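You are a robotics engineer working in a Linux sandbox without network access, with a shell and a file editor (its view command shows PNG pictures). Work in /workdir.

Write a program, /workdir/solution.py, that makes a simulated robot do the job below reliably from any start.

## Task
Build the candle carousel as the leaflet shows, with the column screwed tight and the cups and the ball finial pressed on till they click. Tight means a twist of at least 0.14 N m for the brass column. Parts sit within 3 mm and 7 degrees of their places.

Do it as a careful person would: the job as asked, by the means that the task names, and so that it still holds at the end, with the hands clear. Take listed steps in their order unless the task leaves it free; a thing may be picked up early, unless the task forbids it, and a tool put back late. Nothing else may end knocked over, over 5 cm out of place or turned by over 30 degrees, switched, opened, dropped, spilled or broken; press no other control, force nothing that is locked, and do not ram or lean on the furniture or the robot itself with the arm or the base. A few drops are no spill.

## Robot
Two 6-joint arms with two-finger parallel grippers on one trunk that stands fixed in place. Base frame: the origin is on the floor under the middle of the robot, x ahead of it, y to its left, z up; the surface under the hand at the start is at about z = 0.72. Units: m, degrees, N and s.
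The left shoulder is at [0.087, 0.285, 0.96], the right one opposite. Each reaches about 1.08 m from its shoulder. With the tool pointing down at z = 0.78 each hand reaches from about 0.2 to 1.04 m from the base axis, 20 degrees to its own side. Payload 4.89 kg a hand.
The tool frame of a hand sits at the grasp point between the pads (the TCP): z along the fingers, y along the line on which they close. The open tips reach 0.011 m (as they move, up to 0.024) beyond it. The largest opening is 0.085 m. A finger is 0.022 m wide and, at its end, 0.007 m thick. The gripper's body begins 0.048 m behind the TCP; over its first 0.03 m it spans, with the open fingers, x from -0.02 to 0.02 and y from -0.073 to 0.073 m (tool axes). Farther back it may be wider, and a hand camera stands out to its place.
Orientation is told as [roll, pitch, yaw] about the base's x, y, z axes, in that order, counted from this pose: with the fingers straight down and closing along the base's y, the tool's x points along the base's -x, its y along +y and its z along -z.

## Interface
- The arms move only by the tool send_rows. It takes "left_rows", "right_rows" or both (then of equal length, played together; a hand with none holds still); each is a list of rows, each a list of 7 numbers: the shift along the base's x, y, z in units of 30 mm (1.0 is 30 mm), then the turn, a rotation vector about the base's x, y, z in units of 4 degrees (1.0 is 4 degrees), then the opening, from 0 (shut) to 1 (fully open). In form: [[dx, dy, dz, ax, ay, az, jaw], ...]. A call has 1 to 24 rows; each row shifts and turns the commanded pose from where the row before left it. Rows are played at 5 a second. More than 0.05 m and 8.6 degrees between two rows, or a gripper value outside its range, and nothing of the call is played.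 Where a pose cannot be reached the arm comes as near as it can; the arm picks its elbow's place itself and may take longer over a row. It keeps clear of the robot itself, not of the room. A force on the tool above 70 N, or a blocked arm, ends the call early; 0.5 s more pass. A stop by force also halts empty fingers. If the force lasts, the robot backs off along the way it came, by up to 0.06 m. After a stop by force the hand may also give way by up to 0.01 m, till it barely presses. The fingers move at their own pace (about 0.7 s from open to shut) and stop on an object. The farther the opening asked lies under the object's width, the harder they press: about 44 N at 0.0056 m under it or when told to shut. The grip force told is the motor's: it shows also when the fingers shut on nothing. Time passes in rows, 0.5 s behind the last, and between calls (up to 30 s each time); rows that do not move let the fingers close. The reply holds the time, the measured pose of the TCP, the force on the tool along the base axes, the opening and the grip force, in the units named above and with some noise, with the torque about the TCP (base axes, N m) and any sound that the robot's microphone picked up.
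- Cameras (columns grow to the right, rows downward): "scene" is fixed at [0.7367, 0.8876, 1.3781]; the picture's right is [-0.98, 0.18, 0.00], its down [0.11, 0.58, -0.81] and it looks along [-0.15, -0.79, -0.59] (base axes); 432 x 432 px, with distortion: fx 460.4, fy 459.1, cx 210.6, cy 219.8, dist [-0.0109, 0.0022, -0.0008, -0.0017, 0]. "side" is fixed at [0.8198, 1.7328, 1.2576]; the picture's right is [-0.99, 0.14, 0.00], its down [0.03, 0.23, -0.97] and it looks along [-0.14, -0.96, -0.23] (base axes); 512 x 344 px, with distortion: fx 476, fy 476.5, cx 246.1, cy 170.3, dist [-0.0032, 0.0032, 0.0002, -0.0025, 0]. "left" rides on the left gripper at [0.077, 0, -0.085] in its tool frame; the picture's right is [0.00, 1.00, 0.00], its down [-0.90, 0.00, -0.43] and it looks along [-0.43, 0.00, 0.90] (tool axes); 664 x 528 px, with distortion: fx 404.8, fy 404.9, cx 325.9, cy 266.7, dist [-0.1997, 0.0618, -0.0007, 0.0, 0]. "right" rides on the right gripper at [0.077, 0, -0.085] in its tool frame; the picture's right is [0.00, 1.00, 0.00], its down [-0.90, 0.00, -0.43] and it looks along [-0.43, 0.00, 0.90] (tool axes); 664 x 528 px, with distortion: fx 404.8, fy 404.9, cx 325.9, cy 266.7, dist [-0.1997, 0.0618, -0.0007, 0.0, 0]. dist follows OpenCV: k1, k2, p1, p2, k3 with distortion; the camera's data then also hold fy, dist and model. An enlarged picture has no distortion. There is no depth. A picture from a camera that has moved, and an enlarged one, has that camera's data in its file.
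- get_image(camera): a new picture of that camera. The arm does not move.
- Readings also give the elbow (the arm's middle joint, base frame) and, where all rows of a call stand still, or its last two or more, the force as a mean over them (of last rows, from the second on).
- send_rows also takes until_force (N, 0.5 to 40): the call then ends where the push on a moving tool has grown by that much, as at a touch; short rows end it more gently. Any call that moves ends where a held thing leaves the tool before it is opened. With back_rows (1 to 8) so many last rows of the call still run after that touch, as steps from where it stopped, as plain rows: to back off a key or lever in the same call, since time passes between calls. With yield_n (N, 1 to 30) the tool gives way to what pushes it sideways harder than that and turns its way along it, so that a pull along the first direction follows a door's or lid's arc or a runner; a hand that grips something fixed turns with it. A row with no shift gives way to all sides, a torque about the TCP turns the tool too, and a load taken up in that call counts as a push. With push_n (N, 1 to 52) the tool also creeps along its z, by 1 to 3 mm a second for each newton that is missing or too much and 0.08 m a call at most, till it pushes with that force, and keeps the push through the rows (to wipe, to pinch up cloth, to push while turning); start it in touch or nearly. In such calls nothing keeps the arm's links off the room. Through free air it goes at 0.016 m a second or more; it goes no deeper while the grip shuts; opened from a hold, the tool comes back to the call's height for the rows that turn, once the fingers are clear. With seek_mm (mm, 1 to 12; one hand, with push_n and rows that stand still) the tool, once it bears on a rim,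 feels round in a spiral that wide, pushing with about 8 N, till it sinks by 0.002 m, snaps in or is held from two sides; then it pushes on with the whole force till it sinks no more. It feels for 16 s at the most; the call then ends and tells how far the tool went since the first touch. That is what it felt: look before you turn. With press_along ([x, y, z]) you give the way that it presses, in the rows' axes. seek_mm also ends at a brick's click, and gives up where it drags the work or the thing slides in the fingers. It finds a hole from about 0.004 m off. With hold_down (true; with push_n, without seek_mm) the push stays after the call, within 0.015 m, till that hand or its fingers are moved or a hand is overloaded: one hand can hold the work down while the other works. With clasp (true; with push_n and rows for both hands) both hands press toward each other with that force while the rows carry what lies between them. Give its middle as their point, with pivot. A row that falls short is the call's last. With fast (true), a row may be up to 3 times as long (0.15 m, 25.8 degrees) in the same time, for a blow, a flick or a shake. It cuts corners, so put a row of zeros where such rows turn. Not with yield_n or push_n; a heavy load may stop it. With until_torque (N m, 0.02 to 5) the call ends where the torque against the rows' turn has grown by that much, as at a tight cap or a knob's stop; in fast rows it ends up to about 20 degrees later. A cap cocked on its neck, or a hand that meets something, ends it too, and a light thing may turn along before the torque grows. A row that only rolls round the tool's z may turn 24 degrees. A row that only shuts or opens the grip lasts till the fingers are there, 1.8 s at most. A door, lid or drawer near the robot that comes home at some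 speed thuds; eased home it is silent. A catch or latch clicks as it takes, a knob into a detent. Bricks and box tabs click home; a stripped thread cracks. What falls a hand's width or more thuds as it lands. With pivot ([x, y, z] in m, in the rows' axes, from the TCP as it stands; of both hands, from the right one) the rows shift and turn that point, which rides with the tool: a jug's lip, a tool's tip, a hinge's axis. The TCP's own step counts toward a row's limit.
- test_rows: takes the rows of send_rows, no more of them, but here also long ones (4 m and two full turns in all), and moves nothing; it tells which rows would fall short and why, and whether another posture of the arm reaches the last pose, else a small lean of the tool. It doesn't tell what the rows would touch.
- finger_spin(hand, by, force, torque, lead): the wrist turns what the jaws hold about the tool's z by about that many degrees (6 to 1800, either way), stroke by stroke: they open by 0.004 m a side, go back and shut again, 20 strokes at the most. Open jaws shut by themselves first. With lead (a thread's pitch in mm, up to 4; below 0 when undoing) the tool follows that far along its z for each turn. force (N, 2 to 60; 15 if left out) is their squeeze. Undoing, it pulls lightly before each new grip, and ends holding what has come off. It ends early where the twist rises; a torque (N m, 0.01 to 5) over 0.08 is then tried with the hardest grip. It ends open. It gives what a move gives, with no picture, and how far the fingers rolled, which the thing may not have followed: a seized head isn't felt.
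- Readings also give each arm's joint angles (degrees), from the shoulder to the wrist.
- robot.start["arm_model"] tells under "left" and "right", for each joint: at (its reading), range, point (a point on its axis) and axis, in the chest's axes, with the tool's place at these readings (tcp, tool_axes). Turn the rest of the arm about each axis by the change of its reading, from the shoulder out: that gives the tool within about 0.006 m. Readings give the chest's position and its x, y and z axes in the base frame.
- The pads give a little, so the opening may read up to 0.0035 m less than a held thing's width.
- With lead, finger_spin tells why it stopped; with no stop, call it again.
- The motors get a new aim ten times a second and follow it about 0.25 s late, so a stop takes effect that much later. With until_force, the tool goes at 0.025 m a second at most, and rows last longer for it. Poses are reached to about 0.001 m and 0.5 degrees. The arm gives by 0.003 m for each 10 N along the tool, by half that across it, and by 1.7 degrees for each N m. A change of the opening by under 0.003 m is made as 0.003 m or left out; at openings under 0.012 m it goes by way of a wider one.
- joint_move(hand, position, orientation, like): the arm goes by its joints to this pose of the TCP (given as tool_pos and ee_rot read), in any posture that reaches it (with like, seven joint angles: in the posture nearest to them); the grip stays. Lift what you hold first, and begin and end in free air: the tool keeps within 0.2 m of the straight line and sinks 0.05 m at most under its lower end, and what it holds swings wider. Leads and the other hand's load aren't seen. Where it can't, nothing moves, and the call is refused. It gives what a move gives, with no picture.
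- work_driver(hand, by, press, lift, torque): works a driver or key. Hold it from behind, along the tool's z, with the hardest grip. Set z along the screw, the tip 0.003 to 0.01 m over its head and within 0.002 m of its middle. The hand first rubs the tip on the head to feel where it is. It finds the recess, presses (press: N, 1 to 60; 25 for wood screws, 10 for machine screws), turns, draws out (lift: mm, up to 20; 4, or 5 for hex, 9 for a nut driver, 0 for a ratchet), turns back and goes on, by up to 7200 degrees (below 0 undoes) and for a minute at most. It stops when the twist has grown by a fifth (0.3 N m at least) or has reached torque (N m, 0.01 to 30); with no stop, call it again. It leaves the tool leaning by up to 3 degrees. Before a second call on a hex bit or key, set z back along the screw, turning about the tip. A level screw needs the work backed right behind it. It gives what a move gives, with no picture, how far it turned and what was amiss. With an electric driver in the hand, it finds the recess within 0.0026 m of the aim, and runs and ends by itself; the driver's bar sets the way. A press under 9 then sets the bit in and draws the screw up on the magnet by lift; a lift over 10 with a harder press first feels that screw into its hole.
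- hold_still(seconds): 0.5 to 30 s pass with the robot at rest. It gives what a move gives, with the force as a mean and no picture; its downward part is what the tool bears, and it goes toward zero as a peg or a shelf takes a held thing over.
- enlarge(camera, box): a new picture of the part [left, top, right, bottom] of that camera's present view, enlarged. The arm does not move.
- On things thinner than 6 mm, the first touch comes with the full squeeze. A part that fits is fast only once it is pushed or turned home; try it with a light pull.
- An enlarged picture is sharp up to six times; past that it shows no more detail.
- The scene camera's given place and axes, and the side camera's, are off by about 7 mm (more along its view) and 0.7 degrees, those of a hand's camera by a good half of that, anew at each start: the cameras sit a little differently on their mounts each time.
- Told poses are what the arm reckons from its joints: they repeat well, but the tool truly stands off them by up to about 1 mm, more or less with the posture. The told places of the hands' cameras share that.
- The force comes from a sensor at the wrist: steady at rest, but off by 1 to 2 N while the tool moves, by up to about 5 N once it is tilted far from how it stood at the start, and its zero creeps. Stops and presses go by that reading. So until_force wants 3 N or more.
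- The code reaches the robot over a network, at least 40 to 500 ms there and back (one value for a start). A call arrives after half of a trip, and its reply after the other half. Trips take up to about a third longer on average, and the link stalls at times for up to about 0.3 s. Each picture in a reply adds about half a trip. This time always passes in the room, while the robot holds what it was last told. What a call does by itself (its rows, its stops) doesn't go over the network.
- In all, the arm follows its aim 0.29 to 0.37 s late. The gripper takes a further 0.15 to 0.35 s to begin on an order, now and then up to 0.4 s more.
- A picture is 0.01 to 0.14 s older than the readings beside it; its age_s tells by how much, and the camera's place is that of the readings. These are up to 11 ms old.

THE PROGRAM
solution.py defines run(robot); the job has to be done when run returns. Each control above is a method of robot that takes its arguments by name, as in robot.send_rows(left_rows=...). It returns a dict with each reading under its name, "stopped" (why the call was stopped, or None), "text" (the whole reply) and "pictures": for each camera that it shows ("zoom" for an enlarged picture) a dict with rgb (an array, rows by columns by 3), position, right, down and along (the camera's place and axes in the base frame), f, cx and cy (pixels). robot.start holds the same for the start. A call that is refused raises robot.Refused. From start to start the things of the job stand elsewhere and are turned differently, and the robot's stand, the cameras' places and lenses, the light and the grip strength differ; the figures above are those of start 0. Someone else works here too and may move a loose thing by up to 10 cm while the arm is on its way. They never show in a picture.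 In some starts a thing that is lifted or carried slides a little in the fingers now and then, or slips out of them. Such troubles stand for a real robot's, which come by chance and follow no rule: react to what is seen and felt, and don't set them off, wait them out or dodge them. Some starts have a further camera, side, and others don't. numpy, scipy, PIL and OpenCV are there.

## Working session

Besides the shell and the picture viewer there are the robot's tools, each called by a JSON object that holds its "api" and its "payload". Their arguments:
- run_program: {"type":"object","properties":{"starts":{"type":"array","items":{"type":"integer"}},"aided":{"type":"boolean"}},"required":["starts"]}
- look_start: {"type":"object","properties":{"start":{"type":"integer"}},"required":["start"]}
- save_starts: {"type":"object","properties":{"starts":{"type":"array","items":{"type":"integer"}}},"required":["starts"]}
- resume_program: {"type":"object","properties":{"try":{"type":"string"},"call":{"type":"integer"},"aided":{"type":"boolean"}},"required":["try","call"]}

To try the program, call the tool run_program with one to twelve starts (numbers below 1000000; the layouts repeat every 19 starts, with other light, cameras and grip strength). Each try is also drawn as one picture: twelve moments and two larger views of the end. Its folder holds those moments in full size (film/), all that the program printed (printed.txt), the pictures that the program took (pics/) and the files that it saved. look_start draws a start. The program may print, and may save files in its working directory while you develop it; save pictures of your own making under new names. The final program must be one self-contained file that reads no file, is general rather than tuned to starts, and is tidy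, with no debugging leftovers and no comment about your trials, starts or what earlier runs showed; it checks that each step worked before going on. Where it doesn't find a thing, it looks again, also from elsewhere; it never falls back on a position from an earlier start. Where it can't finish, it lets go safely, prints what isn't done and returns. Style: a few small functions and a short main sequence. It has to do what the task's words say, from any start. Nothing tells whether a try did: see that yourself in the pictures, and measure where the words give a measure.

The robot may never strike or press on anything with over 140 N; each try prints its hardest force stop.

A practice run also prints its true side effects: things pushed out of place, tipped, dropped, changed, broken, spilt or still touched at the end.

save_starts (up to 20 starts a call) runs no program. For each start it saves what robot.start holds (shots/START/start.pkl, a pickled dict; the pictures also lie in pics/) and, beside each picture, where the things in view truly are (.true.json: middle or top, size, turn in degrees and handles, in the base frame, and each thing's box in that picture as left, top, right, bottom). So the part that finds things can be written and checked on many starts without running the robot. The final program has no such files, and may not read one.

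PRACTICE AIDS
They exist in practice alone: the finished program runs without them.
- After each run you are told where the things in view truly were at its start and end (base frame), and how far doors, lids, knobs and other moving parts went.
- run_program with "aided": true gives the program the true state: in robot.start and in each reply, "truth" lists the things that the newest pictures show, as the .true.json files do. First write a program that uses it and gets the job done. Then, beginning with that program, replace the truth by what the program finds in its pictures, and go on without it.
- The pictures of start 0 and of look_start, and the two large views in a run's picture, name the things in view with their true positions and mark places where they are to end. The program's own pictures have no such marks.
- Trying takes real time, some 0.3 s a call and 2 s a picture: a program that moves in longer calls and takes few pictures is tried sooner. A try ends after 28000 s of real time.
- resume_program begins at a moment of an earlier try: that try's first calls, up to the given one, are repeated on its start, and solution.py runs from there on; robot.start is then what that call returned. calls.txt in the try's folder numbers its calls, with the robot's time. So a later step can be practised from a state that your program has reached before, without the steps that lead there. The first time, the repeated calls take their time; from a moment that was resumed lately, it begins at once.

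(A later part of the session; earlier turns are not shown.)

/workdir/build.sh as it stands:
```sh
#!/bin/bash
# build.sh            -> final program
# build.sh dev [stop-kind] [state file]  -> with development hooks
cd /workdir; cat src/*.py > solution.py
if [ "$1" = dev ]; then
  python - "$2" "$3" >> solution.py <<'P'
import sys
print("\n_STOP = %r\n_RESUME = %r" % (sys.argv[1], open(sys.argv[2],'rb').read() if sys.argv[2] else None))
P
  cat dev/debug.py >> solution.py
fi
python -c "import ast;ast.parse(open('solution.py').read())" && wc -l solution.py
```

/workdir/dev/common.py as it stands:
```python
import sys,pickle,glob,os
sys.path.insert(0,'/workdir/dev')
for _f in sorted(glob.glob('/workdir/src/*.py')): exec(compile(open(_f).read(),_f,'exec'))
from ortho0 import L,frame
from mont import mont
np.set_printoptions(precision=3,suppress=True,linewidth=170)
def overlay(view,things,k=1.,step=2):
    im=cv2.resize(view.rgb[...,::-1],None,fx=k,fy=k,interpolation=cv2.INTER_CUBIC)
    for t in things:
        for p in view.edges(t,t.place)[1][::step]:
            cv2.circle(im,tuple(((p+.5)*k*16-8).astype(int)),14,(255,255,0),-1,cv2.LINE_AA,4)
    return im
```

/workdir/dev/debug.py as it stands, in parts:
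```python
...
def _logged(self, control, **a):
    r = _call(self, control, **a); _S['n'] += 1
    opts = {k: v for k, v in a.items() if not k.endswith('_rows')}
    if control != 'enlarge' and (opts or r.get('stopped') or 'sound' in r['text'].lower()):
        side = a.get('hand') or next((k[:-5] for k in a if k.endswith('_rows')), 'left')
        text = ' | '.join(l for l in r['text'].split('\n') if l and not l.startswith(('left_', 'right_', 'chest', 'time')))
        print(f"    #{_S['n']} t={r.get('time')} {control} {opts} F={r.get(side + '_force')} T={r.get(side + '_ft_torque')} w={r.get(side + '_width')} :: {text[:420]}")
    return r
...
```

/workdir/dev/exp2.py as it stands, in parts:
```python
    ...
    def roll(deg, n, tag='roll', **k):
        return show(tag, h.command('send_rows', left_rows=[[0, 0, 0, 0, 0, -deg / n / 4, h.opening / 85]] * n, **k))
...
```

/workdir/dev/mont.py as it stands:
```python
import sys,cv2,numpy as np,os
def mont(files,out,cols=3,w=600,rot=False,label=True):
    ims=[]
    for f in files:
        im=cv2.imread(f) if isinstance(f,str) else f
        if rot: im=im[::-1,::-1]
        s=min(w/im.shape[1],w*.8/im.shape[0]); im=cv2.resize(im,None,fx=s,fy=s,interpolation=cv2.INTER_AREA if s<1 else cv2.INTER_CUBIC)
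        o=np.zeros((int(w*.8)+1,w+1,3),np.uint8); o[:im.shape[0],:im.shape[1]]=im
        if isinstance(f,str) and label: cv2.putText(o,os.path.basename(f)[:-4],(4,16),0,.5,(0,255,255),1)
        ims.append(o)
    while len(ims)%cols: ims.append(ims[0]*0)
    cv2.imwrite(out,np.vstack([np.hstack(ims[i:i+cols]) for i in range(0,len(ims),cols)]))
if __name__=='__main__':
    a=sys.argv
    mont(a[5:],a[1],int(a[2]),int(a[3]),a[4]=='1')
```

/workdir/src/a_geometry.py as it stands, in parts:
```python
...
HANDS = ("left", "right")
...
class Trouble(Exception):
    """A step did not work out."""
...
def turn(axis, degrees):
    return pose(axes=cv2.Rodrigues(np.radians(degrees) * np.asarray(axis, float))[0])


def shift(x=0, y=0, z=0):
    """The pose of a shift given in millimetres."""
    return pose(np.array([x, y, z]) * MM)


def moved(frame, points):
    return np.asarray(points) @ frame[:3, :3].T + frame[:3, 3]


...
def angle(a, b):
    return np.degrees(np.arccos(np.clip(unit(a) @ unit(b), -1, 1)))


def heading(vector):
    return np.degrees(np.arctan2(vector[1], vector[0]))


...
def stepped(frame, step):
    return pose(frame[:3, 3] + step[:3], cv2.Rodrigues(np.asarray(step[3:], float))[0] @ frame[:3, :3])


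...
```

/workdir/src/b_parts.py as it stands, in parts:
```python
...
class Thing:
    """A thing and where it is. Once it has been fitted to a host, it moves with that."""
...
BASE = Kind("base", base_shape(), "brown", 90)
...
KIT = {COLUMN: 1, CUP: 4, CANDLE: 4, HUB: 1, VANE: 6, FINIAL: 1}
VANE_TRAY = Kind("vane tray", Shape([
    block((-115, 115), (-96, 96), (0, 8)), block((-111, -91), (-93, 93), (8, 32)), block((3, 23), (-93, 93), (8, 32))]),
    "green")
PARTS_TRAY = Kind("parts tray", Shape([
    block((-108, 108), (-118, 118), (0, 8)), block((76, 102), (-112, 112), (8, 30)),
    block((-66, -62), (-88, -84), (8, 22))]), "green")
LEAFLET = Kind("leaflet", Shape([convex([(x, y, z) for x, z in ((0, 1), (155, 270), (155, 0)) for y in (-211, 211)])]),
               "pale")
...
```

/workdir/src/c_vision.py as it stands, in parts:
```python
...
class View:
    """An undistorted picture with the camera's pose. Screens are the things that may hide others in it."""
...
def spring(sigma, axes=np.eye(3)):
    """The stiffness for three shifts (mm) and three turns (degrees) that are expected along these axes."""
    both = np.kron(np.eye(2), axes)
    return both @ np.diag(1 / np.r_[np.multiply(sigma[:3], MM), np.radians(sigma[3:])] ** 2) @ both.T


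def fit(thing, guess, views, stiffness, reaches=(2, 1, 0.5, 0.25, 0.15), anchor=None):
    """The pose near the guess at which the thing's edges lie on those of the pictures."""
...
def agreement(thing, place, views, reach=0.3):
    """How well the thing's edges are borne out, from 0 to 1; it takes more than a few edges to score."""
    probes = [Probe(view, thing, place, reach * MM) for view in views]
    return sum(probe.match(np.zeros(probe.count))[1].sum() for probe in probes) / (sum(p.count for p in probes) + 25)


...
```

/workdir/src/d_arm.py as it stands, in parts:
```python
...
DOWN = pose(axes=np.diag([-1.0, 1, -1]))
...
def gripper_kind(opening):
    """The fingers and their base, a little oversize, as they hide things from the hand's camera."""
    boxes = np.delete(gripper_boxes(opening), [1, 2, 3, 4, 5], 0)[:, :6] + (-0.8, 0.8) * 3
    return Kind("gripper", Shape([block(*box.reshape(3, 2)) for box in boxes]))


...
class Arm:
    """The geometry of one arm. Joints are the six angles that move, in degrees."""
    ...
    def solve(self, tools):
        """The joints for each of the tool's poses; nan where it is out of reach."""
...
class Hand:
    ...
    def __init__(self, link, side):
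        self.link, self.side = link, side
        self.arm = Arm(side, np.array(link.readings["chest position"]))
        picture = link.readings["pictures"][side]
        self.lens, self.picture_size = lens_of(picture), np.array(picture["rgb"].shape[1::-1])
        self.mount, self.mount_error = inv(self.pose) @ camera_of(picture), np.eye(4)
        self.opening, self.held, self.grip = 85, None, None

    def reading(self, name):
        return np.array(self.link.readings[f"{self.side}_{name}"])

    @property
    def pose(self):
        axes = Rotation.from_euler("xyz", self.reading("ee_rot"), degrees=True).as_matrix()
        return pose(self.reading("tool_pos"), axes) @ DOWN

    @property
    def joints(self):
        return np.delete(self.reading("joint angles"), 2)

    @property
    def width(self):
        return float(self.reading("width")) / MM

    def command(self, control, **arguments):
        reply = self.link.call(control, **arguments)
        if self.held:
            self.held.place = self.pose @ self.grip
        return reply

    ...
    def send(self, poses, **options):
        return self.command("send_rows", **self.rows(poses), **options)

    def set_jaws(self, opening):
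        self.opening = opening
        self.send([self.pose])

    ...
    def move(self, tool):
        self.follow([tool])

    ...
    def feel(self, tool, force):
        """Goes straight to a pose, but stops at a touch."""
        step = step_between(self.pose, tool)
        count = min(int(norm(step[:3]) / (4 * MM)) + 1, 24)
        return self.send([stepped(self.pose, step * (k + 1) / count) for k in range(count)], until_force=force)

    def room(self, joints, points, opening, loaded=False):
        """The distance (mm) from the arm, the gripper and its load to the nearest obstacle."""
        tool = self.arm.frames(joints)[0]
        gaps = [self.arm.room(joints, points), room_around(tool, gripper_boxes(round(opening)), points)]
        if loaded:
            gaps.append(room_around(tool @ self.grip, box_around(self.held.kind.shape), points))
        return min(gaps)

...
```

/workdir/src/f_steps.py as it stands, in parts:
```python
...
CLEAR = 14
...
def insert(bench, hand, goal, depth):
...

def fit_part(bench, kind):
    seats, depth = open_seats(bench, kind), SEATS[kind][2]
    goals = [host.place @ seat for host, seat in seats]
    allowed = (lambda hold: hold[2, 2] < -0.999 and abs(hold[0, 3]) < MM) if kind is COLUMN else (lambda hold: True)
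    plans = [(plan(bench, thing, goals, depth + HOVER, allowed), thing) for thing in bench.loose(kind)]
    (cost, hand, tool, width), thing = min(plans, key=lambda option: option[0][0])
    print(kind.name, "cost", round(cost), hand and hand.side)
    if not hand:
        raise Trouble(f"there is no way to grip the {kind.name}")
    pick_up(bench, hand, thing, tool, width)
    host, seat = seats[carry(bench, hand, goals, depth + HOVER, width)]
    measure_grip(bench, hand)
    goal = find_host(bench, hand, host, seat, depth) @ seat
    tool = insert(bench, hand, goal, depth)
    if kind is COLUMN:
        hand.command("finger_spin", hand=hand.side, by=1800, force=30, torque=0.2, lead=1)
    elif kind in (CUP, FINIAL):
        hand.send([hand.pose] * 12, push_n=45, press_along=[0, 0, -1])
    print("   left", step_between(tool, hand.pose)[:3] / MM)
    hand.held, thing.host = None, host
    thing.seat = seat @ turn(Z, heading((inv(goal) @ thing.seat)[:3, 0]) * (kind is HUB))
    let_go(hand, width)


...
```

```bash
cd /workdir && cut -c1-200 runs/010_start1/printed.txt | head -60
```

```text
start 94.2 [0.7102, 0.0524, 0.8845] [-0.4, -0.5, 49.1] q6 68.4 F [-0.3, 0.4, -0.1] T [-0.02, -0.08, 0.02] 0.0175 None {}
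roll 97.1 [0.7094, 0.0521, 0.8837] [-0.2, -0.4, -169.2] q6 -150.0 F [-2.3, 1.2, 10.6] T [0.07, 0.02, 0.03] 0.0175 None {}
lift 98.1 [0.7094, 0.0521, 0.8837] [-0.2, -0.3, -169.2] q6 -150.0 F [-1.5, 0.3, 5.3] T [0.03, -0.08, -0.01] 0.0175 None {}
open 100.2 [0.7094, 0.0521, 0.8837] [-0.1, -0.3, -169.1] q6 -150.0 F [-0.3, -0.2, 0.8] T [0.0, -0.04, 0.01] 0.0277 None {}
back 104.1 [0.7096, 0.0525, 0.8816] [-0.3, -0.4, 130.9] q6 150.3 F [0.4, 0.0, 0.5] T [-0.02, 0.07, -0.01] 0.0277 None {}
shut 106.0 [0.7096, 0.0525, 0.8816] [-0.3, -0.4, 131.0] q6 150.3 F [0.4, 0.1, 0.7] T [-0.01, 0.05, -0.04] 0.0172 None {}
roll 111.1 [0.7096, 0.0521, 0.8806] [-0.1, -0.2, -169.4] q6 -150.2 F [-2.8, 1.8, 12.3] T [0.05, 0.07, 0.04] 0.0172 None {}
lift 112.0 [0.7096, 0.0522, 0.8806] [-0.1, -0.2, -169.4] q6 -150.2 F [-1.7, 1.1, 6.8] T [0.02, -0.01, 0.03] 0.0172 None {}
open 113.8 [0.7095, 0.0522, 0.8806] [-0.1, -0.2, -169.4] q6 -150.2 F [-0.1, -0.2, 0.0] T [0.02, -0.01, 0.01] 0.0277 None {}
back 117.5 [0.7097, 0.0523, 0.8785] [-0.5, -0.4, 130.9] q6 150.2 F [-0.8, -0.2, 0.0] T [0.02, -0.11, 0.0] 0.0277 None {}
shut 119.0 [0.7097, 0.0524, 0.8785] [-0.5, -0.4, 130.8] q6 150.2 F [-0.6, -0.3, 0.1] T [0.08, -0.12, 0.01] 0.0172 None {}
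roll 123.0 [0.7099, 0.0521, 0.8773] [-0.1, -0.3, -169.4] q6 -150.2 F [-2.3, 1.9, 12.6] T [0.06, 0.05, 0.04] 0.0172 None {}
lift 123.9 [0.7099, 0.0521, 0.8773] [-0.1, -0.4, -169.4] q6 -150.3 F [-0.7, 1.0, 5.7] T [0.02, -0.01, 0.02] 0.0172 None {}
open 125.6 [0.7098, 0.0521, 0.8772] [-0.1, -0.4, -169.4] q6 -150.3 F [0.3, -0.2, 0.8] T [0.02, 0.05, 0.0] 0.0271 None {}
back 129.4 [0.7096, 0.0523, 0.875] [-0.2, -0.5, 130.5] q6 149.8 F [-0.5, 0.0, 0.1] T [-0.02, -0.07, 0.0] 0.0271 None {}
shut 130.7 [0.7096, 0.0523, 0.875] [-0.2, -0.5, 130.5] q6 149.8 F [-0.5, -0.4, 0.1] T [0.04, -0.08, 0.01] 0.0175 None {}
roll 134.4 [0.7097, 0.0519, 0.8738] [-0.2, -0.2, -169.2] q6 -150.1 F [-4.2, 2.5, 11.8] T [-0.05, -0.14, 0.04] 0.0175 None {}
lift 135.3 [0.7097, 0.052, 0.8738] [-0.2, -0.2, -169.3] q6 -150.1 F [-1.9, 1.0, 5.1] T [0.01, -0.06, 0.04] 0.0175 None {}
open 137.1 [0.7096, 0.052, 0.8738] [-0.1, -0.2, -169.3] q6 -150.1 F [-0.3, 0.2, 0.0] T [-0.05, -0.04, 0.01] 0.0271 None {}
back 140.8 [0.7098, 0.0524, 0.8713] [-0.2, -0.4, 131.0] q6 150.3 F [-0.3, 0.6, 0.2] T [-0.1, -0.02, 0.0] 0.0271 None {}
shut 142.2 [0.7098, 0.0524, 0.8713] [-0.2, -0.4, 130.4] q6 149.7 F [-0.9, 0.2, 0.4] T [-0.06, -0.09, -0.02] 0.0172 None {}
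roll 146.3 [0.7096, 0.0521, 0.8701] [-0.1, -0.1, -169.0] q6 -149.8 F [-0.7, 0.7, 11.9] T [0.06, 0.01, 0.1] 0.0172 None {}
lift 147.2 [0.7097, 0.0521, 0.8702] [-0.1, -0.2, -169.0] q6 -149.8 F [-0.9, 0.5, 4.5] T [0.0, -0.04, 0.08] 0.0172 None {}
open 149.0 [0.7097, 0.0522, 0.8701] [-0.1, -0.2, -169.0] q6 -149.8 F [-0.3, 0.2, 0.0] T [-0.03, -0.04, 0.01] 0.0271 None {}
back 152.7 [0.7096, 0.0524, 0.8681] [-0.5, -0.4, 130.9] q6 150.3 F [-0.5, -0.5, 0.2] T [0.06, -0.07, 0.01] 0.0271 None {}
shut 154.2 [0.7096, 0.0525, 0.8682] [-0.5, -0.5, 131.0] q6 150.4 F [0.2, 0.0, 0.1] T [0.05, -0.01, 0.06] 0.0172 None {}
roll 155.4 [0.7101, 0.0522, 0.8671] [-0.6, -0.3, 115.4] q6 134.7 F [-0.6, 0.1, 0.2] T [-0.04, -0.01, -0.15] 0.0168 stopped in row 3 (left hand): the torque grew by the amount asked; the commanded pose
0, 0.2]
right_force: [-0.3, 0.2, -0.1]
right_ft_torque: [-0.05, -0.04, 0.06]
right_width: 0.0851
right_gripper_force: 0.1
right_joint angles: [-24.9, -12.0, 0.0, 112.1, 100.2, 90.2, -25.1]
right_elbow: [-0.017, -0.376, 1.3759]
left joints allow a turn about the tool's z of: [310.0, -40.0]
chest position: [-0.0, -0.0, 0.9598]
chest axes: [[1.0, 0.0, 0.0], [0.0, 1.0, 0.0], [0.0, 0.0, 1.0]]
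stopped in row 3 (left hand): the torque grew by the amount asked; the commanded pose is now the measured one
still 157.0 [0.7101, 0.0522, 0.8671] [-0.6, -0.3, 115.4] q6 134.8 F [-1.3, -0.2, 0.2] T [-0.02, -0.05, -0.1] 0.0168 None {}
roll 157.9 [0.7103, 0.0521, 0.8671] [-0.7, -0.1, 114.3] q6 133.7 F [-4.9, 1.9, 11.4] T [-0.13, -0.13, 0.2] 0.0168 None {}
still 159.1 [0.7103, 0.0521, 0.8671] [-0.7, -0.1, 114.3] q6 133.6 F [-5.0, 1.9, 11.9] T [-0.12, -0.14, 0.19] 0.0168 None {}
roll 160.0 [0.7104, 0.0519, 0.8669] [-0.6, 0.0, 112.4] q6 131.7 F [-7.4, 2.3, 19.1] T [-0.02, -0.22, 0.16] 0.0172 None {}
still 161.1 [0.7104, 0.0519, 0.8669] [-0.6, 0.0, 112.4] q6 131.6 F [-7.0, 2.6, 19.1] T [-0.07, -0.18, 0.15] 0.0172 None {}
roll 162.0 [0.7104, 0.0518, 0.8658] [-1.1, 0.0, 109.8] q6 129.2 F [-6.0, 1.3, 20.3] T [-0.06, -0.11, 0.05] 0.0185 None {}
still 163.2 [0.7105, 0.0518, 0.8638] [-0.9, 0.0, 109.7] q6 129.1 F [-4.8, 1.2, 17.2] T [-0.05, -0.03, 0.02] 0.0195 None {}
roll 164.1 [0.7103, 0.0517, 0.8629] [-0.7, 0.1, 107.9] q6 127.2 F [-6.0, -0.1, 22.8] T [0.0, -0.08, 0.08] 0.0191 None {}
still 165.2 [0.7103, 0.0516, 0.8626] [-0.7, 0.1, 107.8] q6 127.1 F [-6.4, 0.1, 21.7] T [-0.04, -0.07, 0.06] 0.0191 None {}
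roll 166.1 [0.7105, 0.0517, 0.8615] [-1.1, -0.1, 105.9] q6 125.3 F [-6.3, -0.1, 21.3] T [0.0, -0.08, 0.05] 0.0188 None {}
still 167.3 [0.7105, 0.0517, 0.8614] [-1.0, -0.1, 105.8] q6 125.2 F [-6.6, -0.2, 21.2] T [0.0, -0.12, 0.04] 0.0191 None {}
roll 168.2 [0.7105, 0.0514, 0.8602] [-0.9, -0.1, 103.8] q6 123.2 F [-6.7, -0.5, 22.6] T [0.03, -0.09, 0.04] 0.0188 None {}
still 169.3 [0.7105, 0.0514, 0.8601] [-0.9, -0.1, 103.8] q6 123.2 F [-6.6, -0.7, 22.5] T [0.06, -0.09, 0.04] 0.0188 None {}
roll 170.3 [0.7104, 0.0515, 0.8596] [-0.8, 0.0, 102.1] q6 121.4 F [-6.3, -0.3, 22.4] T [0.03, -0.01, 0.17] 0.0185 None {}
still 171.4 [0.7104, 0.0515, 0.8596] [-0.8, 0.0, 102.1] q6 121.4 F [-6.5, -0.1, 22.6] T [-0.01, -0.05, 0.14] 0.0185 None {}
roll 172.3 [0.7104, 0.0515, 0.8596] [-0.8, 0.0, 100.5] q6 119.8 F [-6.9, 0.9, 24.1] T [-0.07, -0.05, 0.25] 0.0185 None {}
still 173.4 [0.7104, 0.0515, 0.8596] [-0.8, 0.0, 100.5] q6 119.8 F [-6.5, 0.4, 23.9] T [0.01, -0.01, 0.22] 0.0185 None {}
roll 174.4 [0.7104, 0.0514, 0.8595] [-0.8, 0.1, 98.7] q6 118.0 F [-7.6, 0.7, 26.1] T [-0.04, -0.06, 0.45] 0.0185 None {}
still 175.6 [0.7105, 0.0514, 0.8595] [-0.8, 0.1, 98.5] q6 117.8 F [-7.3, 0.4, 26.2] T [-0.01, -0.02, 0.36] 0.0185 None {}
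roll 176.5 [0.7104, 0.0514, 0.8595] [-0.9, -0.1, 96.9] q6 116.3 F [-6.7, 0.3, 24.2] T [-0.15, 0.04, 0.55] 0.0185 None {}
still 177.6 [0.7105, 0.0514, 0.8595] [-0.9, -0.1, 96.8] q6 116.1 F [-7.0, 0.2, 24.0] T [-0.14, -0.02, 0.45] 0.0185 None {}
roll 178.6 [0.7105, 0.0514, 0.8595] [-0.9, 0.1, 95.1] q6 114.3 F [-6.9, 0.1, 25.6] T [0.02, 0.04, 0.56] 0.0185 None {}
```

```bash
cd /workdir && python - <<'E'
import re
p='src/d_arm.py'; s=open(p).read()
s=s.replace('''    def room(self, joints, points, opening, loaded=False):''','''    def roll(self, degrees, **options):
        """Rolls the upright hand about its axis, clockwise as seen from above."""
        count = int(abs(degrees) / 21) + 1
        row = [0, 0, 0, 0, 0, -degrees / count / 4, self.opening / 85]
        return self.command("send_rows", **{f"{self.side}_rows": [row] * count}, **options)

    def room(self, joints, points, opening, loaded=False):''')
s=s.replace('''    def command(self, control, **arguments):''','''    @property
    def twist(self):
        return self.reading("ft_torque")[2]

    def command(self, control, **arguments):''')
open(p,'w').write(s)
p='src/f_steps.py'; s=open(p).read()
s=s.replace('''def fit_part(bench, kind):''','''def wind_back(hand, point):
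    """Opens the fingers round the column, and stands the hand upright at a point, ready for a full stroke."""
    hand.set_jaws(30)
    hand.roll(hand.arm.sign * hand.joints[5] - 150 if 0 else hand.joints[5] - 150)
    hand.move(pose(point) @ turn(Z, heading(-hand.pose[:3, 0])) @ DOWN)


def screw_tight(hand, column):
    """Screws the column down stroke by stroke. At the end the palm bears on it, so that the base stays."""
    hand.held = None
    for _ in range(12):
        wind_back(hand, moved(column.place, (0, 0, 0.139)))
        hand.set_jaws(0)
        stopped = hand.roll(300, push_n=12, until_torque=0.1)["stopped"]
        if stopped or hand.twist > 0.08:
            wind_back(hand, moved(column.place, (0, 0, 0.125)))
            hand.feel(shift(z=-16) @ hand.pose, 5)
            hand.set_jaws(0)
            for _ in range(20):
                hand.roll(2, push_n=20)
                if hand.twist > 0.3:
                    return
    raise Trouble("the column does not come tight")


def fit_part(bench, kind):''')
s=s.replace('''hand.command("finger_spin", hand=hand.side, by=1800, force=30, torque=0.2, lead=1)''','''screw_tight(hand, thing)''')
s=s.replace("hand.arm.sign * hand.joints[5] - 150 if 0 else hand.joints[5] - 150","hand.joints[5] - 150")
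open(p,'w').write(s)
p='dev/debug.py'; s=open(p).read()
s=s.replace('''    if control != 'enlarge' and (opts or r.get('stopped') or 'sound' in r['text'].lower()):''','''    extra = {k: v for k, v in r.items() if not k.startswith(('left', 'right', 'chest', 'time', 'text', 'stopped', 'pictures'))}
    if control != 'enlarge' and (opts or r.get('stopped') or extra or any(w in r['text'].lower() for w in ('sound', 'hear', 'click', 'thud'))):''')
s=s.replace('''if l and not l.startswith(('left_', 'right_', 'chest', 'time')))''','''if l and not l.startswith(('left', 'right', 'chest', 'time')))''')
s=s.replace('''F={r.get(side + '_force')} T={r.get(side + '_ft_torque')} w={r.get(side + '_width')} :: {text[:420]}''','''z={r.get(side + '_tool_pos')[2]} F={r.get(side + '_force')} T={r.get(side + '_ft_torque')} w={r.get(side + '_width')} {extra or ''} :: {text[:260]}''')
open(p,'w').write(s)
E
grep -n "joints allow" -r runs/007_start1/calls.txt | head -3; python - <<'E'
import sys; sys.path.insert(0,'/workdir/dev')
from common import *
for side in HANDS:
    a=Arm(side,np.array([0,0,.96]))
    t=pose((.7,0,.88))@DOWN
    print(side,a.solve(t),a.solve(t@turn(Z,20)))
E
```

```text
left [ 23.193  43.144  69.047 112.191  90.     23.193] [ 23.193  43.144  69.047 112.191  90.      3.193]
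right [ 23.193  43.144  69.047 112.191  90.     23.193] [ 23.193  43.144  69.047 112.191  90.     43.193]
```

```bash
cd /workdir && sed -i 's/hand.roll(hand.joints\[5\] - 150)/hand.roll(-150 - hand.arm.sign * hand.joints[5])/' src/f_steps.py && ./build.sh dev hub runs/007_start1/state0025.pkl
```

```text
1304 solution.py
```

{"api": "resume_program", "payload": {"try": "007_start1", "call": 25}}

```text
start 1: the program ran to its end; ended at 151 s after 54 calls; force stops 0; side effects: none; picture: runs/011_start1/film.png
truly, at the start (base frame, m): carousel base middle [0.71, 0.053, 0.737], turned 139.0 degrees; chime candle middle [1.017, 0.24, 0.771], turned -135.0 degrees; chime candle middle [0.977, 0.201, 0.771], turned -135.0 degrees; chime candle middle [0.938, 0.161, 0.771], turned -135.0 degrees; chime candle middle [0.898, 0.122, 0.771], turned -135.0 degrees; fan hub middle [0.764, 0.226, 0.737], turned 33.0 degrees; fan vane middle [0.552, -0.019, 0.752], turned -45.0 degrees; fan vane middle [0.508, -0.063, 0.752], turned -45.0 degrees; fan vane middle [0.465, -0.107, 0.752], turned -45.0 degrees; fan vane middle [0.631, -0.098, 0.752], turned -45.0 degrees; fan vane middle [0.588, -0.142, 0.752], turned -45.0 degrees; fan vane middle [0.469, -0.21, 0.727], turned 119.0 degrees; brass column middle [0.907, 0.342, 0.812], turned -135.0 degrees; candle cup middle [1.001, 0.296, 0.743], turned -173.0 degrees; candle cup middle [0.928, 0.25, 0.743], turned -135.0 degrees; candle cup middle [0.871, 0.267, 0.743], turned -40.0 degrees
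truly, at the end (base frame, m): carousel base middle [0.71, 0.053, 0.737], turned 139.0 degrees; chime candle middle [1.017, 0.24, 0.771], turned -135.0 degrees; chime candle middle [0.977, 0.201, 0.771], turned -135.0 degrees; chime candle middle [0.938, 0.161, 0.771], turned -135.0 degrees; chime candle middle [0.898, 0.122, 0.771], turned -135.0 degrees; fan hub middle [0.764, 0.226, 0.737], turned 33.0 degrees; fan vane middle [0.552, -0.019, 0.752], turned -45.0 degrees; fan vane middle [0.508, -0.063, 0.752], turned -45.0 degrees; fan vane middle [0.465, -0.107, 0.752], turned -45.0 degrees; fan vane middle [0.631, -0.098, 0.752], turned -45.0 degrees; fan vane middle [0.588, -0.142, 0.752], turned -45.0 degrees; fan vane middle [0.469, -0.21, 0.727], turned 119.0 degrees; brass column middle [0.71, 0.053, 0.824], turned -176.0 degrees; candle cup middle [1.001, 0.296, 0.743], turned -173.0 degrees; candle cup middle [0.928, 0.25, 0.743], turned -135.0 degrees; candle cup middle [0.871, 0.267, 0.743], turned -40.0 degrees
ows {'push_n': 12, 'until_torque': 0.1} z=0.8836 F=[-3.6, 0.6, 12.9] T=[0.12, 0.02, 0.02] w=0.0175  :: 
    #62 t=129.8 send_rows {'push_n': 12, 'until_torque': 0.1} z=0.8844 F=[-0.2, -0.1, 0.6] T=[-0.02, -0.03, -0.14] w=0.0175  :: stopped in row 12 (left hand): the torque grew by the amount asked; the commanded pose is now the measured one
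    #66 t=137.1 send_rows {'until_force': 5} z=0.8598 F=[-0.9, -0.1, 1.6] T=[0.0, -0.1, 0.01] w=0.0304  :: stopped in row 5 (left hand): the force on the tool changed by as much as was asked; the commanded pose now lies on the row's line, as far along as the tool got
    #68 t=139.6 send_rows {'push_n': 20} z=0.8596 F=[-2.7, -1.9, 11.8] T=[0.02, 0.19, 0.16] w=0.0185  :: 
    #69 t=140.6 send_rows {'push_n': 20} z=0.8596 F=[-4.7, -1.5, 18.2] T=[0.06, 0.38, 0.16] w=0.0185  :: 
    #70 t=141.6 send_rows {'push_n': 20} z=0.8596 F=[-5.3, -1.6, 18.3] T=[0.1, 0.16, 0.19] w=0.0185  :: 
    #71 t=142.5 send_rows {'push_n': 20} z=0.8596 F=[-5.5, -0.9, 20.3] T=[0.02, 0.2, 0.2] w=0.0185  :: 
    #72 t=143.4 send_rows {'push_n': 20} z=0.8596 F=[-6.0, -1.0, 19.9] T=[0.03, 0.14, 0.23] w=0.0185  :: 
    #73 t=144.3 send_rows {'push_n': 20} z=0.8596 F=[-5.8, -1.0, 20.3] T=[0.04, 0.19, 0.23] w=0.0185  :: 
    #74 t=145.3 send_rows {'push_n': 20} z=0.8596 F=[-5.8, -2.0, 20.6] T=[0.19, 0.18, 0.26] w=0.0185  :: 
    #75 t=146.2 send_rows {'push_n': 20} z=0.8596 F=[-5.5, -1.0, 20.1] T=[0.05, 0.24, 0.26] w=0.0185  :: 
    #76 t=147.1 send_rows {'push_n': 20} z=0.8596 F=[-6.2, -1.3, 20.0] T=[0.08, 0.14, 0.26] w=0.0185  :: 
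    #77 t=148.1 send_rows {'push_n': 20} z=0.8596 F=[-5.8, -2.4, 19.9] T=[0.19, 0.16, 0.48] w=0.0185  :: 
   left [  0.75  -0.4  -18.13]
Traceback (most recent call last):
  File "solution.py", line 1302, in run
    try: _run(robot)
         ~~~~^^^^^^^
  File "solution.py", line 1231, in run
    fit_part(bench, kind)
    ~~~~~~~~^^^^^^^^^^^^^
  File "solution.py", line 1296, in fit_part
    return _fit_part(bench, kind)
  File "solution.py", line 1223, in fit_part
    let_go(hand, width)
    ~~~~~~^^^^^^^^^^^^^
  File "solution.py", line 1143, in let_go
    hand.move(hand.pose @ shift(z=-60))
    ~~~~~~~~~^^^^^^^^^^^^^^^^^^^^^^^^^^
  File "solution.py", line 764, in move
    self.follow([tool])
    ~~~~~~~~~~~^^^^^^^^
  File "solution.py", line 761, in follow
    raise Trouble(f"the {self.side} arm was stopped on its way: {stopped or 'it fell short'}")
<run_path>.Trouble: the left arm was stopped on its way: it fell short
```

```bash
cd /workdir && cut -c1-230 runs/011_start1/printed.txt | head -22; tail -5 runs/011_start1/calls.txt | cut -c1-300
```

```text
== column call 25 t=52.1 cpu=0
column cost 6 left
   v12 column ok a=0.53 d=[-0.39  0.69 -0.26] r=[-0.32  0.33  0.1 ] at=[907.19 341.06 730.23]
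    #29 t=59.7 send_rows {'until_force': 6} z=0.8666 F=[0.1, -0.3, 0.1] T=[0.04, 0.01, 0.01] w=0.0317  :: 
   v13 column ok a=0.56 d=[-0.16 -0.32  0.47] r=[-0.23 -0.03  0.02] at=[907.45 341.58 765.46]
   v14 column ok a=0.51 d=[-0.33  0.54  0.23] r=[-0.04 -0.14  0.01] at=[711.58  52.81 778.44]
   v15 base ok a=0.43 d=[-0.12  0.05 -0.12] r=[ 0.01  0.02 -0.09] at=[710.07  52.64 720.65]
    #37 t=70.0 send_rows {'until_force': 6} z=0.8825 F=[-0.5, -0.4, 0.7] T=[0.06, -0.12, 0.01] w=0.0175  :: stopped in row 6 (left hand): the force on the tool changed by as much as was asked; the commanded pose now lies on the ro
   left after feel 4.8
    #42 t=80.2 send_rows {'push_n': 12, 'until_torque': 0.1} z=0.8834 F=[-2.9, 0.6, 12.0] T=[-0.02, 0.08, 0.02] w=0.0172  :: 
    #47 t=92.7 send_rows {'push_n': 12, 'until_torque': 0.1} z=0.8832 F=[-3.3, 0.0, 12.1] T=[0.05, 0.0, 0.03] w=0.0175  :: 
    #52 t=104.8 send_rows {'push_n': 12, 'until_torque': 0.1} z=0.8827 F=[-4.6, -2.2, 11.0] T=[0.03, -0.04, 0.02] w=0.0175  :: 
    #57 t=117.2 send_rows {'push_n': 12, 'until_torque': 0.1} z=0.8836 F=[-3.6, 0.6, 12.9] T=[0.12, 0.02, 0.02] w=0.0175  :: 
    #62 t=129.8 send_rows {'push_n': 12, 'until_torque': 0.1} z=0.8844 F=[-0.2, -0.1, 0.6] T=[-0.02, -0.03, -0.14] w=0.0175  :: stopped in row 12 (left hand): the torque grew by the amount asked; the commanded pose is now the meas
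    #66 t=137.1 send_rows {'until_force': 5} z=0.8598 F=[-0.9, -0.1, 1.6] T=[0.0, -0.1, 0.01] w=0.0304  :: stopped in row 5 (left hand): the force on the tool changed by as much as was asked; the commanded pose now lies on the row
    #68 t=139.6 send_rows {'push_n': 20} z=0.8596 F=[-2.7, -1.9, 11.8] T=[0.02, 0.19, 0.16] w=0.0185  :: 
    #69 t=140.6 send_rows {'push_n': 20} z=0.8596 F=[-4.7, -1.5, 18.2] T=[0.06, 0.38, 0.16] w=0.0185  :: 
    #70 t=141.6 send_rows {'push_n': 20} z=0.8596 F=[-5.3, -1.6, 18.3] T=[0.1, 0.16, 0.19] w=0.0185  :: 
    #71 t=142.5 send_rows {'push_n': 20} z=0.8596 F=[-5.5, -0.9, 20.3] T=[0.02, 0.2, 0.2] w=0.0185  :: 
    #72 t=143.4 send_rows {'push_n': 20} z=0.8596 F=[-6.0, -1.0, 19.9] T=[0.03, 0.14, 0.23] w=0.0185  :: 
    #73 t=144.3 send_rows {'push_n': 20} z=0.8596 F=[-5.8, -1.0, 20.3] T=[0.04, 0.19, 0.23] w=0.0185  :: 
    #74 t=145.3 send_rows {'push_n': 20} z=0.8596 F=[-5.8, -2.0, 20.6] T=[0.19, 0.18, 0.26] w=0.0185  :: 
75 146.2 s send_rows
76 147.1 s send_rows
77 148.1 s send_rows
78 149.8 s send_rows
79 151.3 s send_rows
```

```bash
cd /workdir && python - <<'E'
p='src/d_arm.py'; s=open(p).read()
s=s.replace('''        return self.send([stepped(self.pose, step * (k + 1) / count) for k in range(count)], until_force=force)
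''','''        self.tare = self.reading("force")
        return self.send([stepped(self.pose, step * (k + 1) / count) for k in range(count)], until_force=force)

    def relax(self):
        """Takes back the push that the arm keeps up after a press."""
        for _ in range(4):
            push = self.reading("force")[2] - self.tare[2]
            if push > 2:
                self.send([shift(z=0.33 * push) @ self.pose])
''')
s=s.replace("self.opening, self.held, self.grip = 85, None, None","self.opening, self.held, self.grip, self.tare = 85, None, None, np.zeros(3)")
open(p,'w').write(s)
p='src/f_steps.py'; s=open(p).read()
s=s.replace('''    hand.held = None
    hand.set_jaws(width + CLEAR)''','''    hand.held = None
    hand.relax()
    hand.set_jaws(width + CLEAR)''')
s=s.replace("if hand.twist > 0.3:","if hand.twist > 0.27:")
s=s.replace('''        hand.send([hand.pose] * 12, push_n=45, press_along=[0, 0, -1])
''','''        for force in (10, 20, 30, 40, 48):
            hand.send([hand.pose] * 5, push_n=force, press_along=[0, 0, -1])
''')
open(p,'w').write(s)
E
./build.sh dev "" runs/007_start1/state0025.pkl
```

```text
1314 solution.py
```

{"api": "resume_program", "payload": {"try": "007_start1", "call": 25}}

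```text
start 1: the program ran to its end; ended at 177 s after 67 calls; force stops 0; side effects: spin cup2 is still touched; picture: runs/012_start1/film.png
truly, at the start (base frame, m): carousel base middle [0.71, 0.053, 0.737], turned 139.0 degrees; chime candle middle [1.017, 0.24, 0.771], turned -135.0 degrees; chime candle middle [0.977, 0.201, 0.771], turned -135.0 degrees; chime candle middle [0.938, 0.161, 0.771], turned -135.0 degrees; chime candle middle [0.898, 0.122, 0.771], turned -135.0 degrees; fan hub middle [0.764, 0.226, 0.737], turned 33.0 degrees; fan vane middle [0.552, -0.019, 0.752], turned -45.0 degrees; fan vane middle [0.508, -0.063, 0.752], turned -45.0 degrees; fan vane middle [0.465, -0.107, 0.752], turned -45.0 degrees; fan vane middle [0.631, -0.098, 0.752], turned -45.0 degrees; fan vane middle [0.588, -0.142, 0.752], turned -45.0 degrees; fan vane middle [0.469, -0.21, 0.727], turned 119.0 degrees; brass column middle [0.907, 0.342, 0.812], turned -135.0 degrees; candle cup middle [1.001, 0.296, 0.743], turned -173.0 degrees; candle cup middle [0.928, 0.25, 0.743], turned -135.0 degrees; candle cup middle [0.871, 0.267, 0.743], turned -40.0 degrees
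truly, at the end (base frame, m): carousel base middle [0.712, 0.051, 0.737], turned 137.0 degrees; chime candle middle [1.017, 0.24, 0.771], turned -135.0 degrees; chime candle middle [0.977, 0.201, 0.771], turned -135.0 degrees; chime candle middle [0.938, 0.161, 0.771], turned -135.0 degrees; chime candle middle [0.898, 0.122, 0.771], turned -135.0 degrees; fan hub middle [0.764, 0.226, 0.737], turned 33.0 degrees; fan vane middle [0.552, -0.019, 0.752], turned -45.0 degrees; fan vane middle [0.508, -0.063, 0.752], turned -45.0 degrees; fan vane middle [0.465, -0.107, 0.752], turned -45.0 degrees; fan vane middle [0.631, -0.098, 0.752], turned -45.0 degrees; fan vane middle [0.588, -0.142, 0.752], turned -45.0 degrees; fan vane middle [0.469, -0.21, 0.727], turned 119.0 degrees; brass column middle [0.712, 0.051, 0.824], turned -179.0 degrees; candle cup middle [1.001, 0.296, 0.743], turned -173.0 degrees; candle cup middle [0.928, 0.25, 0.743], turned -135.0 degrees; candle cup middle [0.767, 0.057, 0.788], turned -35.0 degrees
] T=[-0.02, -0.11, 0.01] w=0.0304  :: stopped in row 5 (left hand): the force on the tool changed by as much as was asked; the commanded pose now lies on the row's line, as far along as the tool got
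    #68 t=141.9 send_rows {'push_n': 20} z=0.8596 F=[-2.6, 1.4, 12.6] T=[0.05, 0.12, 0.15] w=0.0185  :: 
    #69 t=142.8 send_rows {'push_n': 20} z=0.8596 F=[-5.1, 2.4, 17.9] T=[0.03, 0.09, 0.16] w=0.0185  :: 
    #70 t=143.7 send_rows {'push_n': 20} z=0.8596 F=[-5.1, 1.9, 18.1] T=[0.1, 0.1, 0.19] w=0.0185  :: 
    #71 t=144.7 send_rows {'push_n': 20} z=0.8596 F=[-5.7, 2.2, 20.5] T=[0.1, 0.09, 0.19] w=0.0185  :: 
    #72 t=145.6 send_rows {'push_n': 20} z=0.8596 F=[-4.7, 2.8, 19.8] T=[-0.01, 0.23, 0.22] w=0.0185  :: 
    #73 t=146.5 send_rows {'push_n': 20} z=0.8596 F=[-5.3, 2.5, 19.8] T=[0.07, 0.14, 0.24] w=0.0185  :: 
    #74 t=147.5 send_rows {'push_n': 20} z=0.8596 F=[-2.9, 1.5, 19.7] T=[0.06, 0.05, 0.26] w=0.0185  :: 
    #75 t=148.4 send_rows {'push_n': 20} z=0.8596 F=[-1.9, 1.3, 19.1] T=[0.09, 0.22, 0.26] w=0.0185  :: 
    #76 t=149.3 send_rows {'push_n': 20} z=0.8595 F=[-2.0, 0.9, 20.0] T=[0.14, 0.15, 0.26] w=0.0185  :: 
    #77 t=150.2 send_rows {'push_n': 20} z=0.8595 F=[-1.7, 1.4, 20.0] T=[0.07, 0.18, 0.25] w=0.0185  :: 
    #78 t=151.2 send_rows {'push_n': 20} z=0.8596 F=[-1.3, 0.9, 20.0] T=[-0.06, 0.11, 0.56] w=0.0185  :: 
   left [  0.85   0.   -19.77]
== cup call 82 t=155.9 cpu=1
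cup cost 11 left
   v16 cup ok a=0.64 d=[-1.37  0.53 -0.77] r=[-0.52 -0.61  0.06] at=[870.53 267.25 729.62]
    #86 t=168.7 send_rows {'until_force': 6} z=0.7707 F=[-0.8, 0.1, 1.3] T=[-0.01, -0.09, 0.02] w=0.032  :: 
   v17 cup ok a=0.56 d=[-0.47 -0.24  0.42] r=[-0.04  0.34  0.02] at=[870.13 267.59 764.2 ]
   v18 cup ok a=0.64 d=[0.64 0.   0.22] r=[ 0.09 -0.    0.03] at=[766.51  57.18 773.58]
   v19 base NO a=0.12 d=[0. 0. 0.] r=[0. 0. 0.] at=[710.2   52.59 720.77]
Traceback (most recent call last):
  File "solution.py", line 1312, in run
    try: _run(robot)
         ~~~~^^^^^^^
  File "solution.py", line 1241, in run
    fit_part(bench, kind)
    ~~~~~~~~^^^^^^^^^^^^^
  File "solution.py", line 1306, in fit_part
    return _fit_part(bench, kind)
  File "solution.py", line 1223, in fit_part
    goal = find_host(bench, hand, host, seat, depth) @ seat
           ~~~~~~~~~^^^^^^^^^^^^^^^^^^^^^^^^^^^^^^^^
  File "solution.py", line 1169, in find_host
    raise Trouble(f"the {host.kind.name} is no longer where it was")
<run_path>.Trouble: the base is no longer where it was
```

```bash
cd /workdir && ls runs/012_start1 && python dev/mont.py v/a.jpg 2 664 0 runs/012_start1/o019_base.jpg runs/012_start1/o018_cup.jpg runs/012_start1/o016_cup.jpg runs/012_start1/o015_base.jpg
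```

```text
calls.txt
film
film.png
o012_column.jpg
o013_column.jpg
o014_column.jpg
o015_base.jpg
o016_cup.jpg
o017_cup.jpg
o018_cup.jpg
o019_base.jpg
pics
printed.txt
solution.py
state0025.pkl
state0082.pkl
view012.pkl
view013.pkl
view014.pkl
view015.pkl
view016.pkl
view017.pkl
view018.pkl
view019.pkl
```

View /workdir/v/a.jpg

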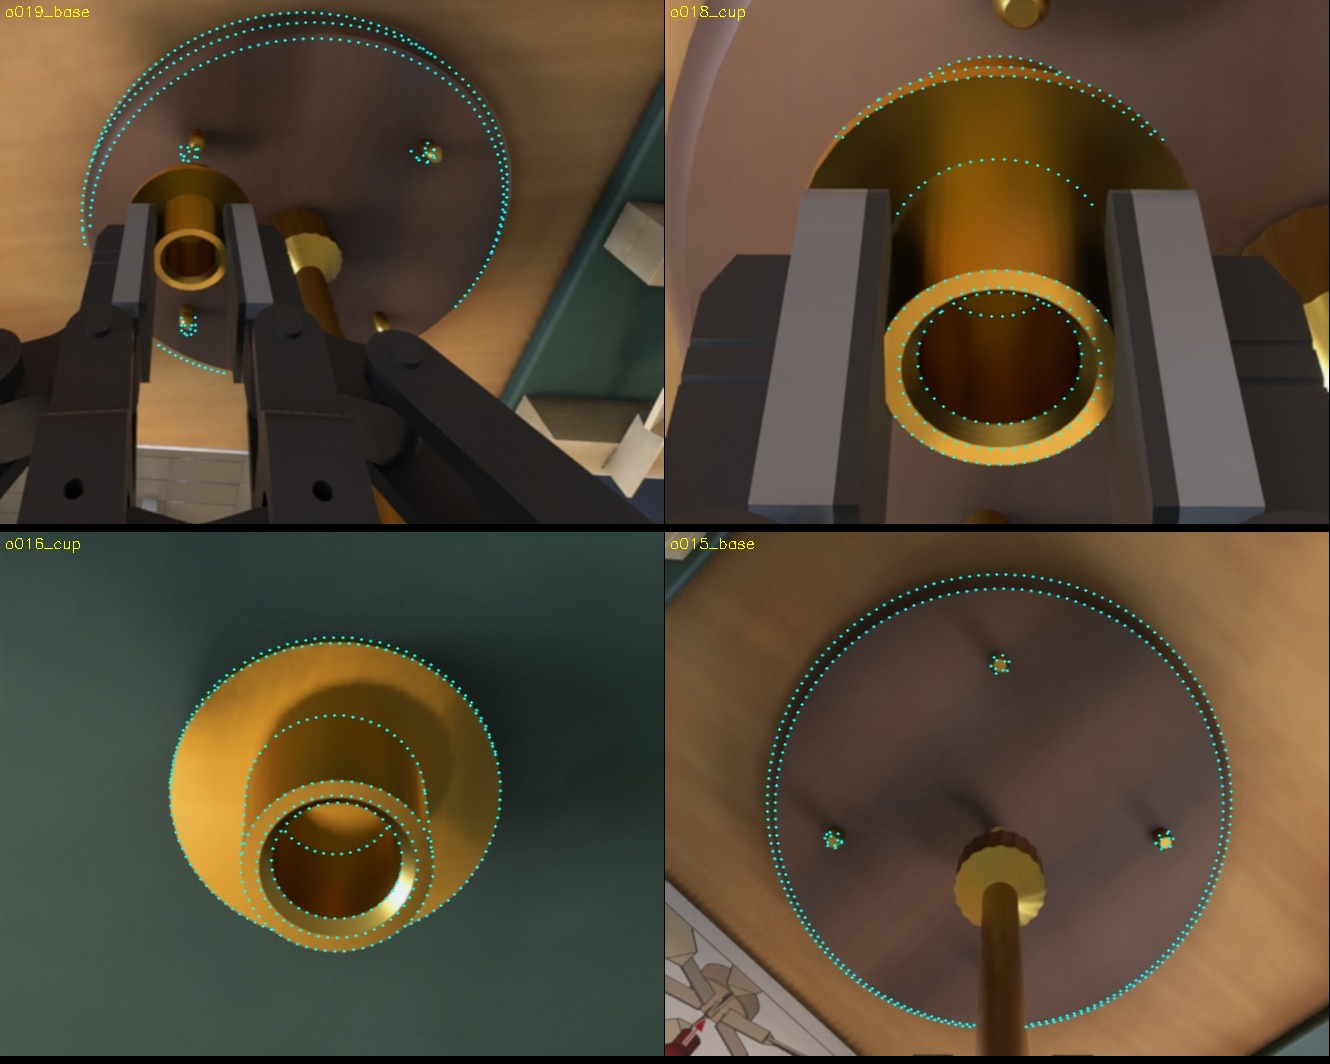

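```bash
cd /workdir && cat >> dev/common.py <<'E'
KN={k.name:k for k in (*KIT,BASE,VANE_TRAY,PARTS_TRAY,LEAFLET)}
def LV(run,n):
    d=pickle.load(open(f'/workdir/runs/{run}/view{n:03d}.pkl','rb'))
    things=[Thing(KN[k],p) for k,p in d['screens']]
    v=View(dict(rgb=cv2.imdecode(d['rgb'],1),f=d['f'],cx=d['cx'],cy=d['cy']),d['camera'],[Thing(gripper_kind(round(d['width'])),d['tool']),*things])
    v.tool=d['tool']; v.things=things; v.side=d['side']
    return v
def of(v,kind): return [t for t in v.things if t.kind is kind]
def desc(p): return np.r_[p[:3,3]*1e3, heading(p[:3,0]), angle(p[:3,2],Z)].round(2)
E
cat > dev/t.py <<'E'
from common import *
v=LV('012_start1',19); b=of(v,BASE)[0]; print(desc(b.place))
for sig,re in [((2,2,.7,.1,.1,3),(2,1,.5,.25,.15)),((4,4,.7,.1,.1,5),(4,3,2,1,.5,.25,.15)),((4,4,.3,.1,.1,5),(6,4,3,2,1,.5,.25,.15)),((4,4,.3,.1,.1,5),(3,3,2,2,1,1,.5,.5,.25))]:
    p=fit(b,b.place,[v],spring(sig),re); print(desc(p),agreement(b,p,[v]))
b.place=p
cv2.imwrite('/workdir/v/a.jpg',overlay(v,[b],2,2))
E
cd dev && OMP_NUM_THREADS=1 python t.py
```

```text
[710.2   52.59 720.77  49.33   0.  ]
[710.63  50.72 720.54  46.77   0.05] 0.3260854091839356
[710.64  50.72 720.55  46.75   0.04] 0.32627703883644316
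[710.67  50.71 720.61  46.76   0.05] 0.3253608992688043
[710.66  50.72 720.61  46.73   0.05] 0.3242702935238772
```

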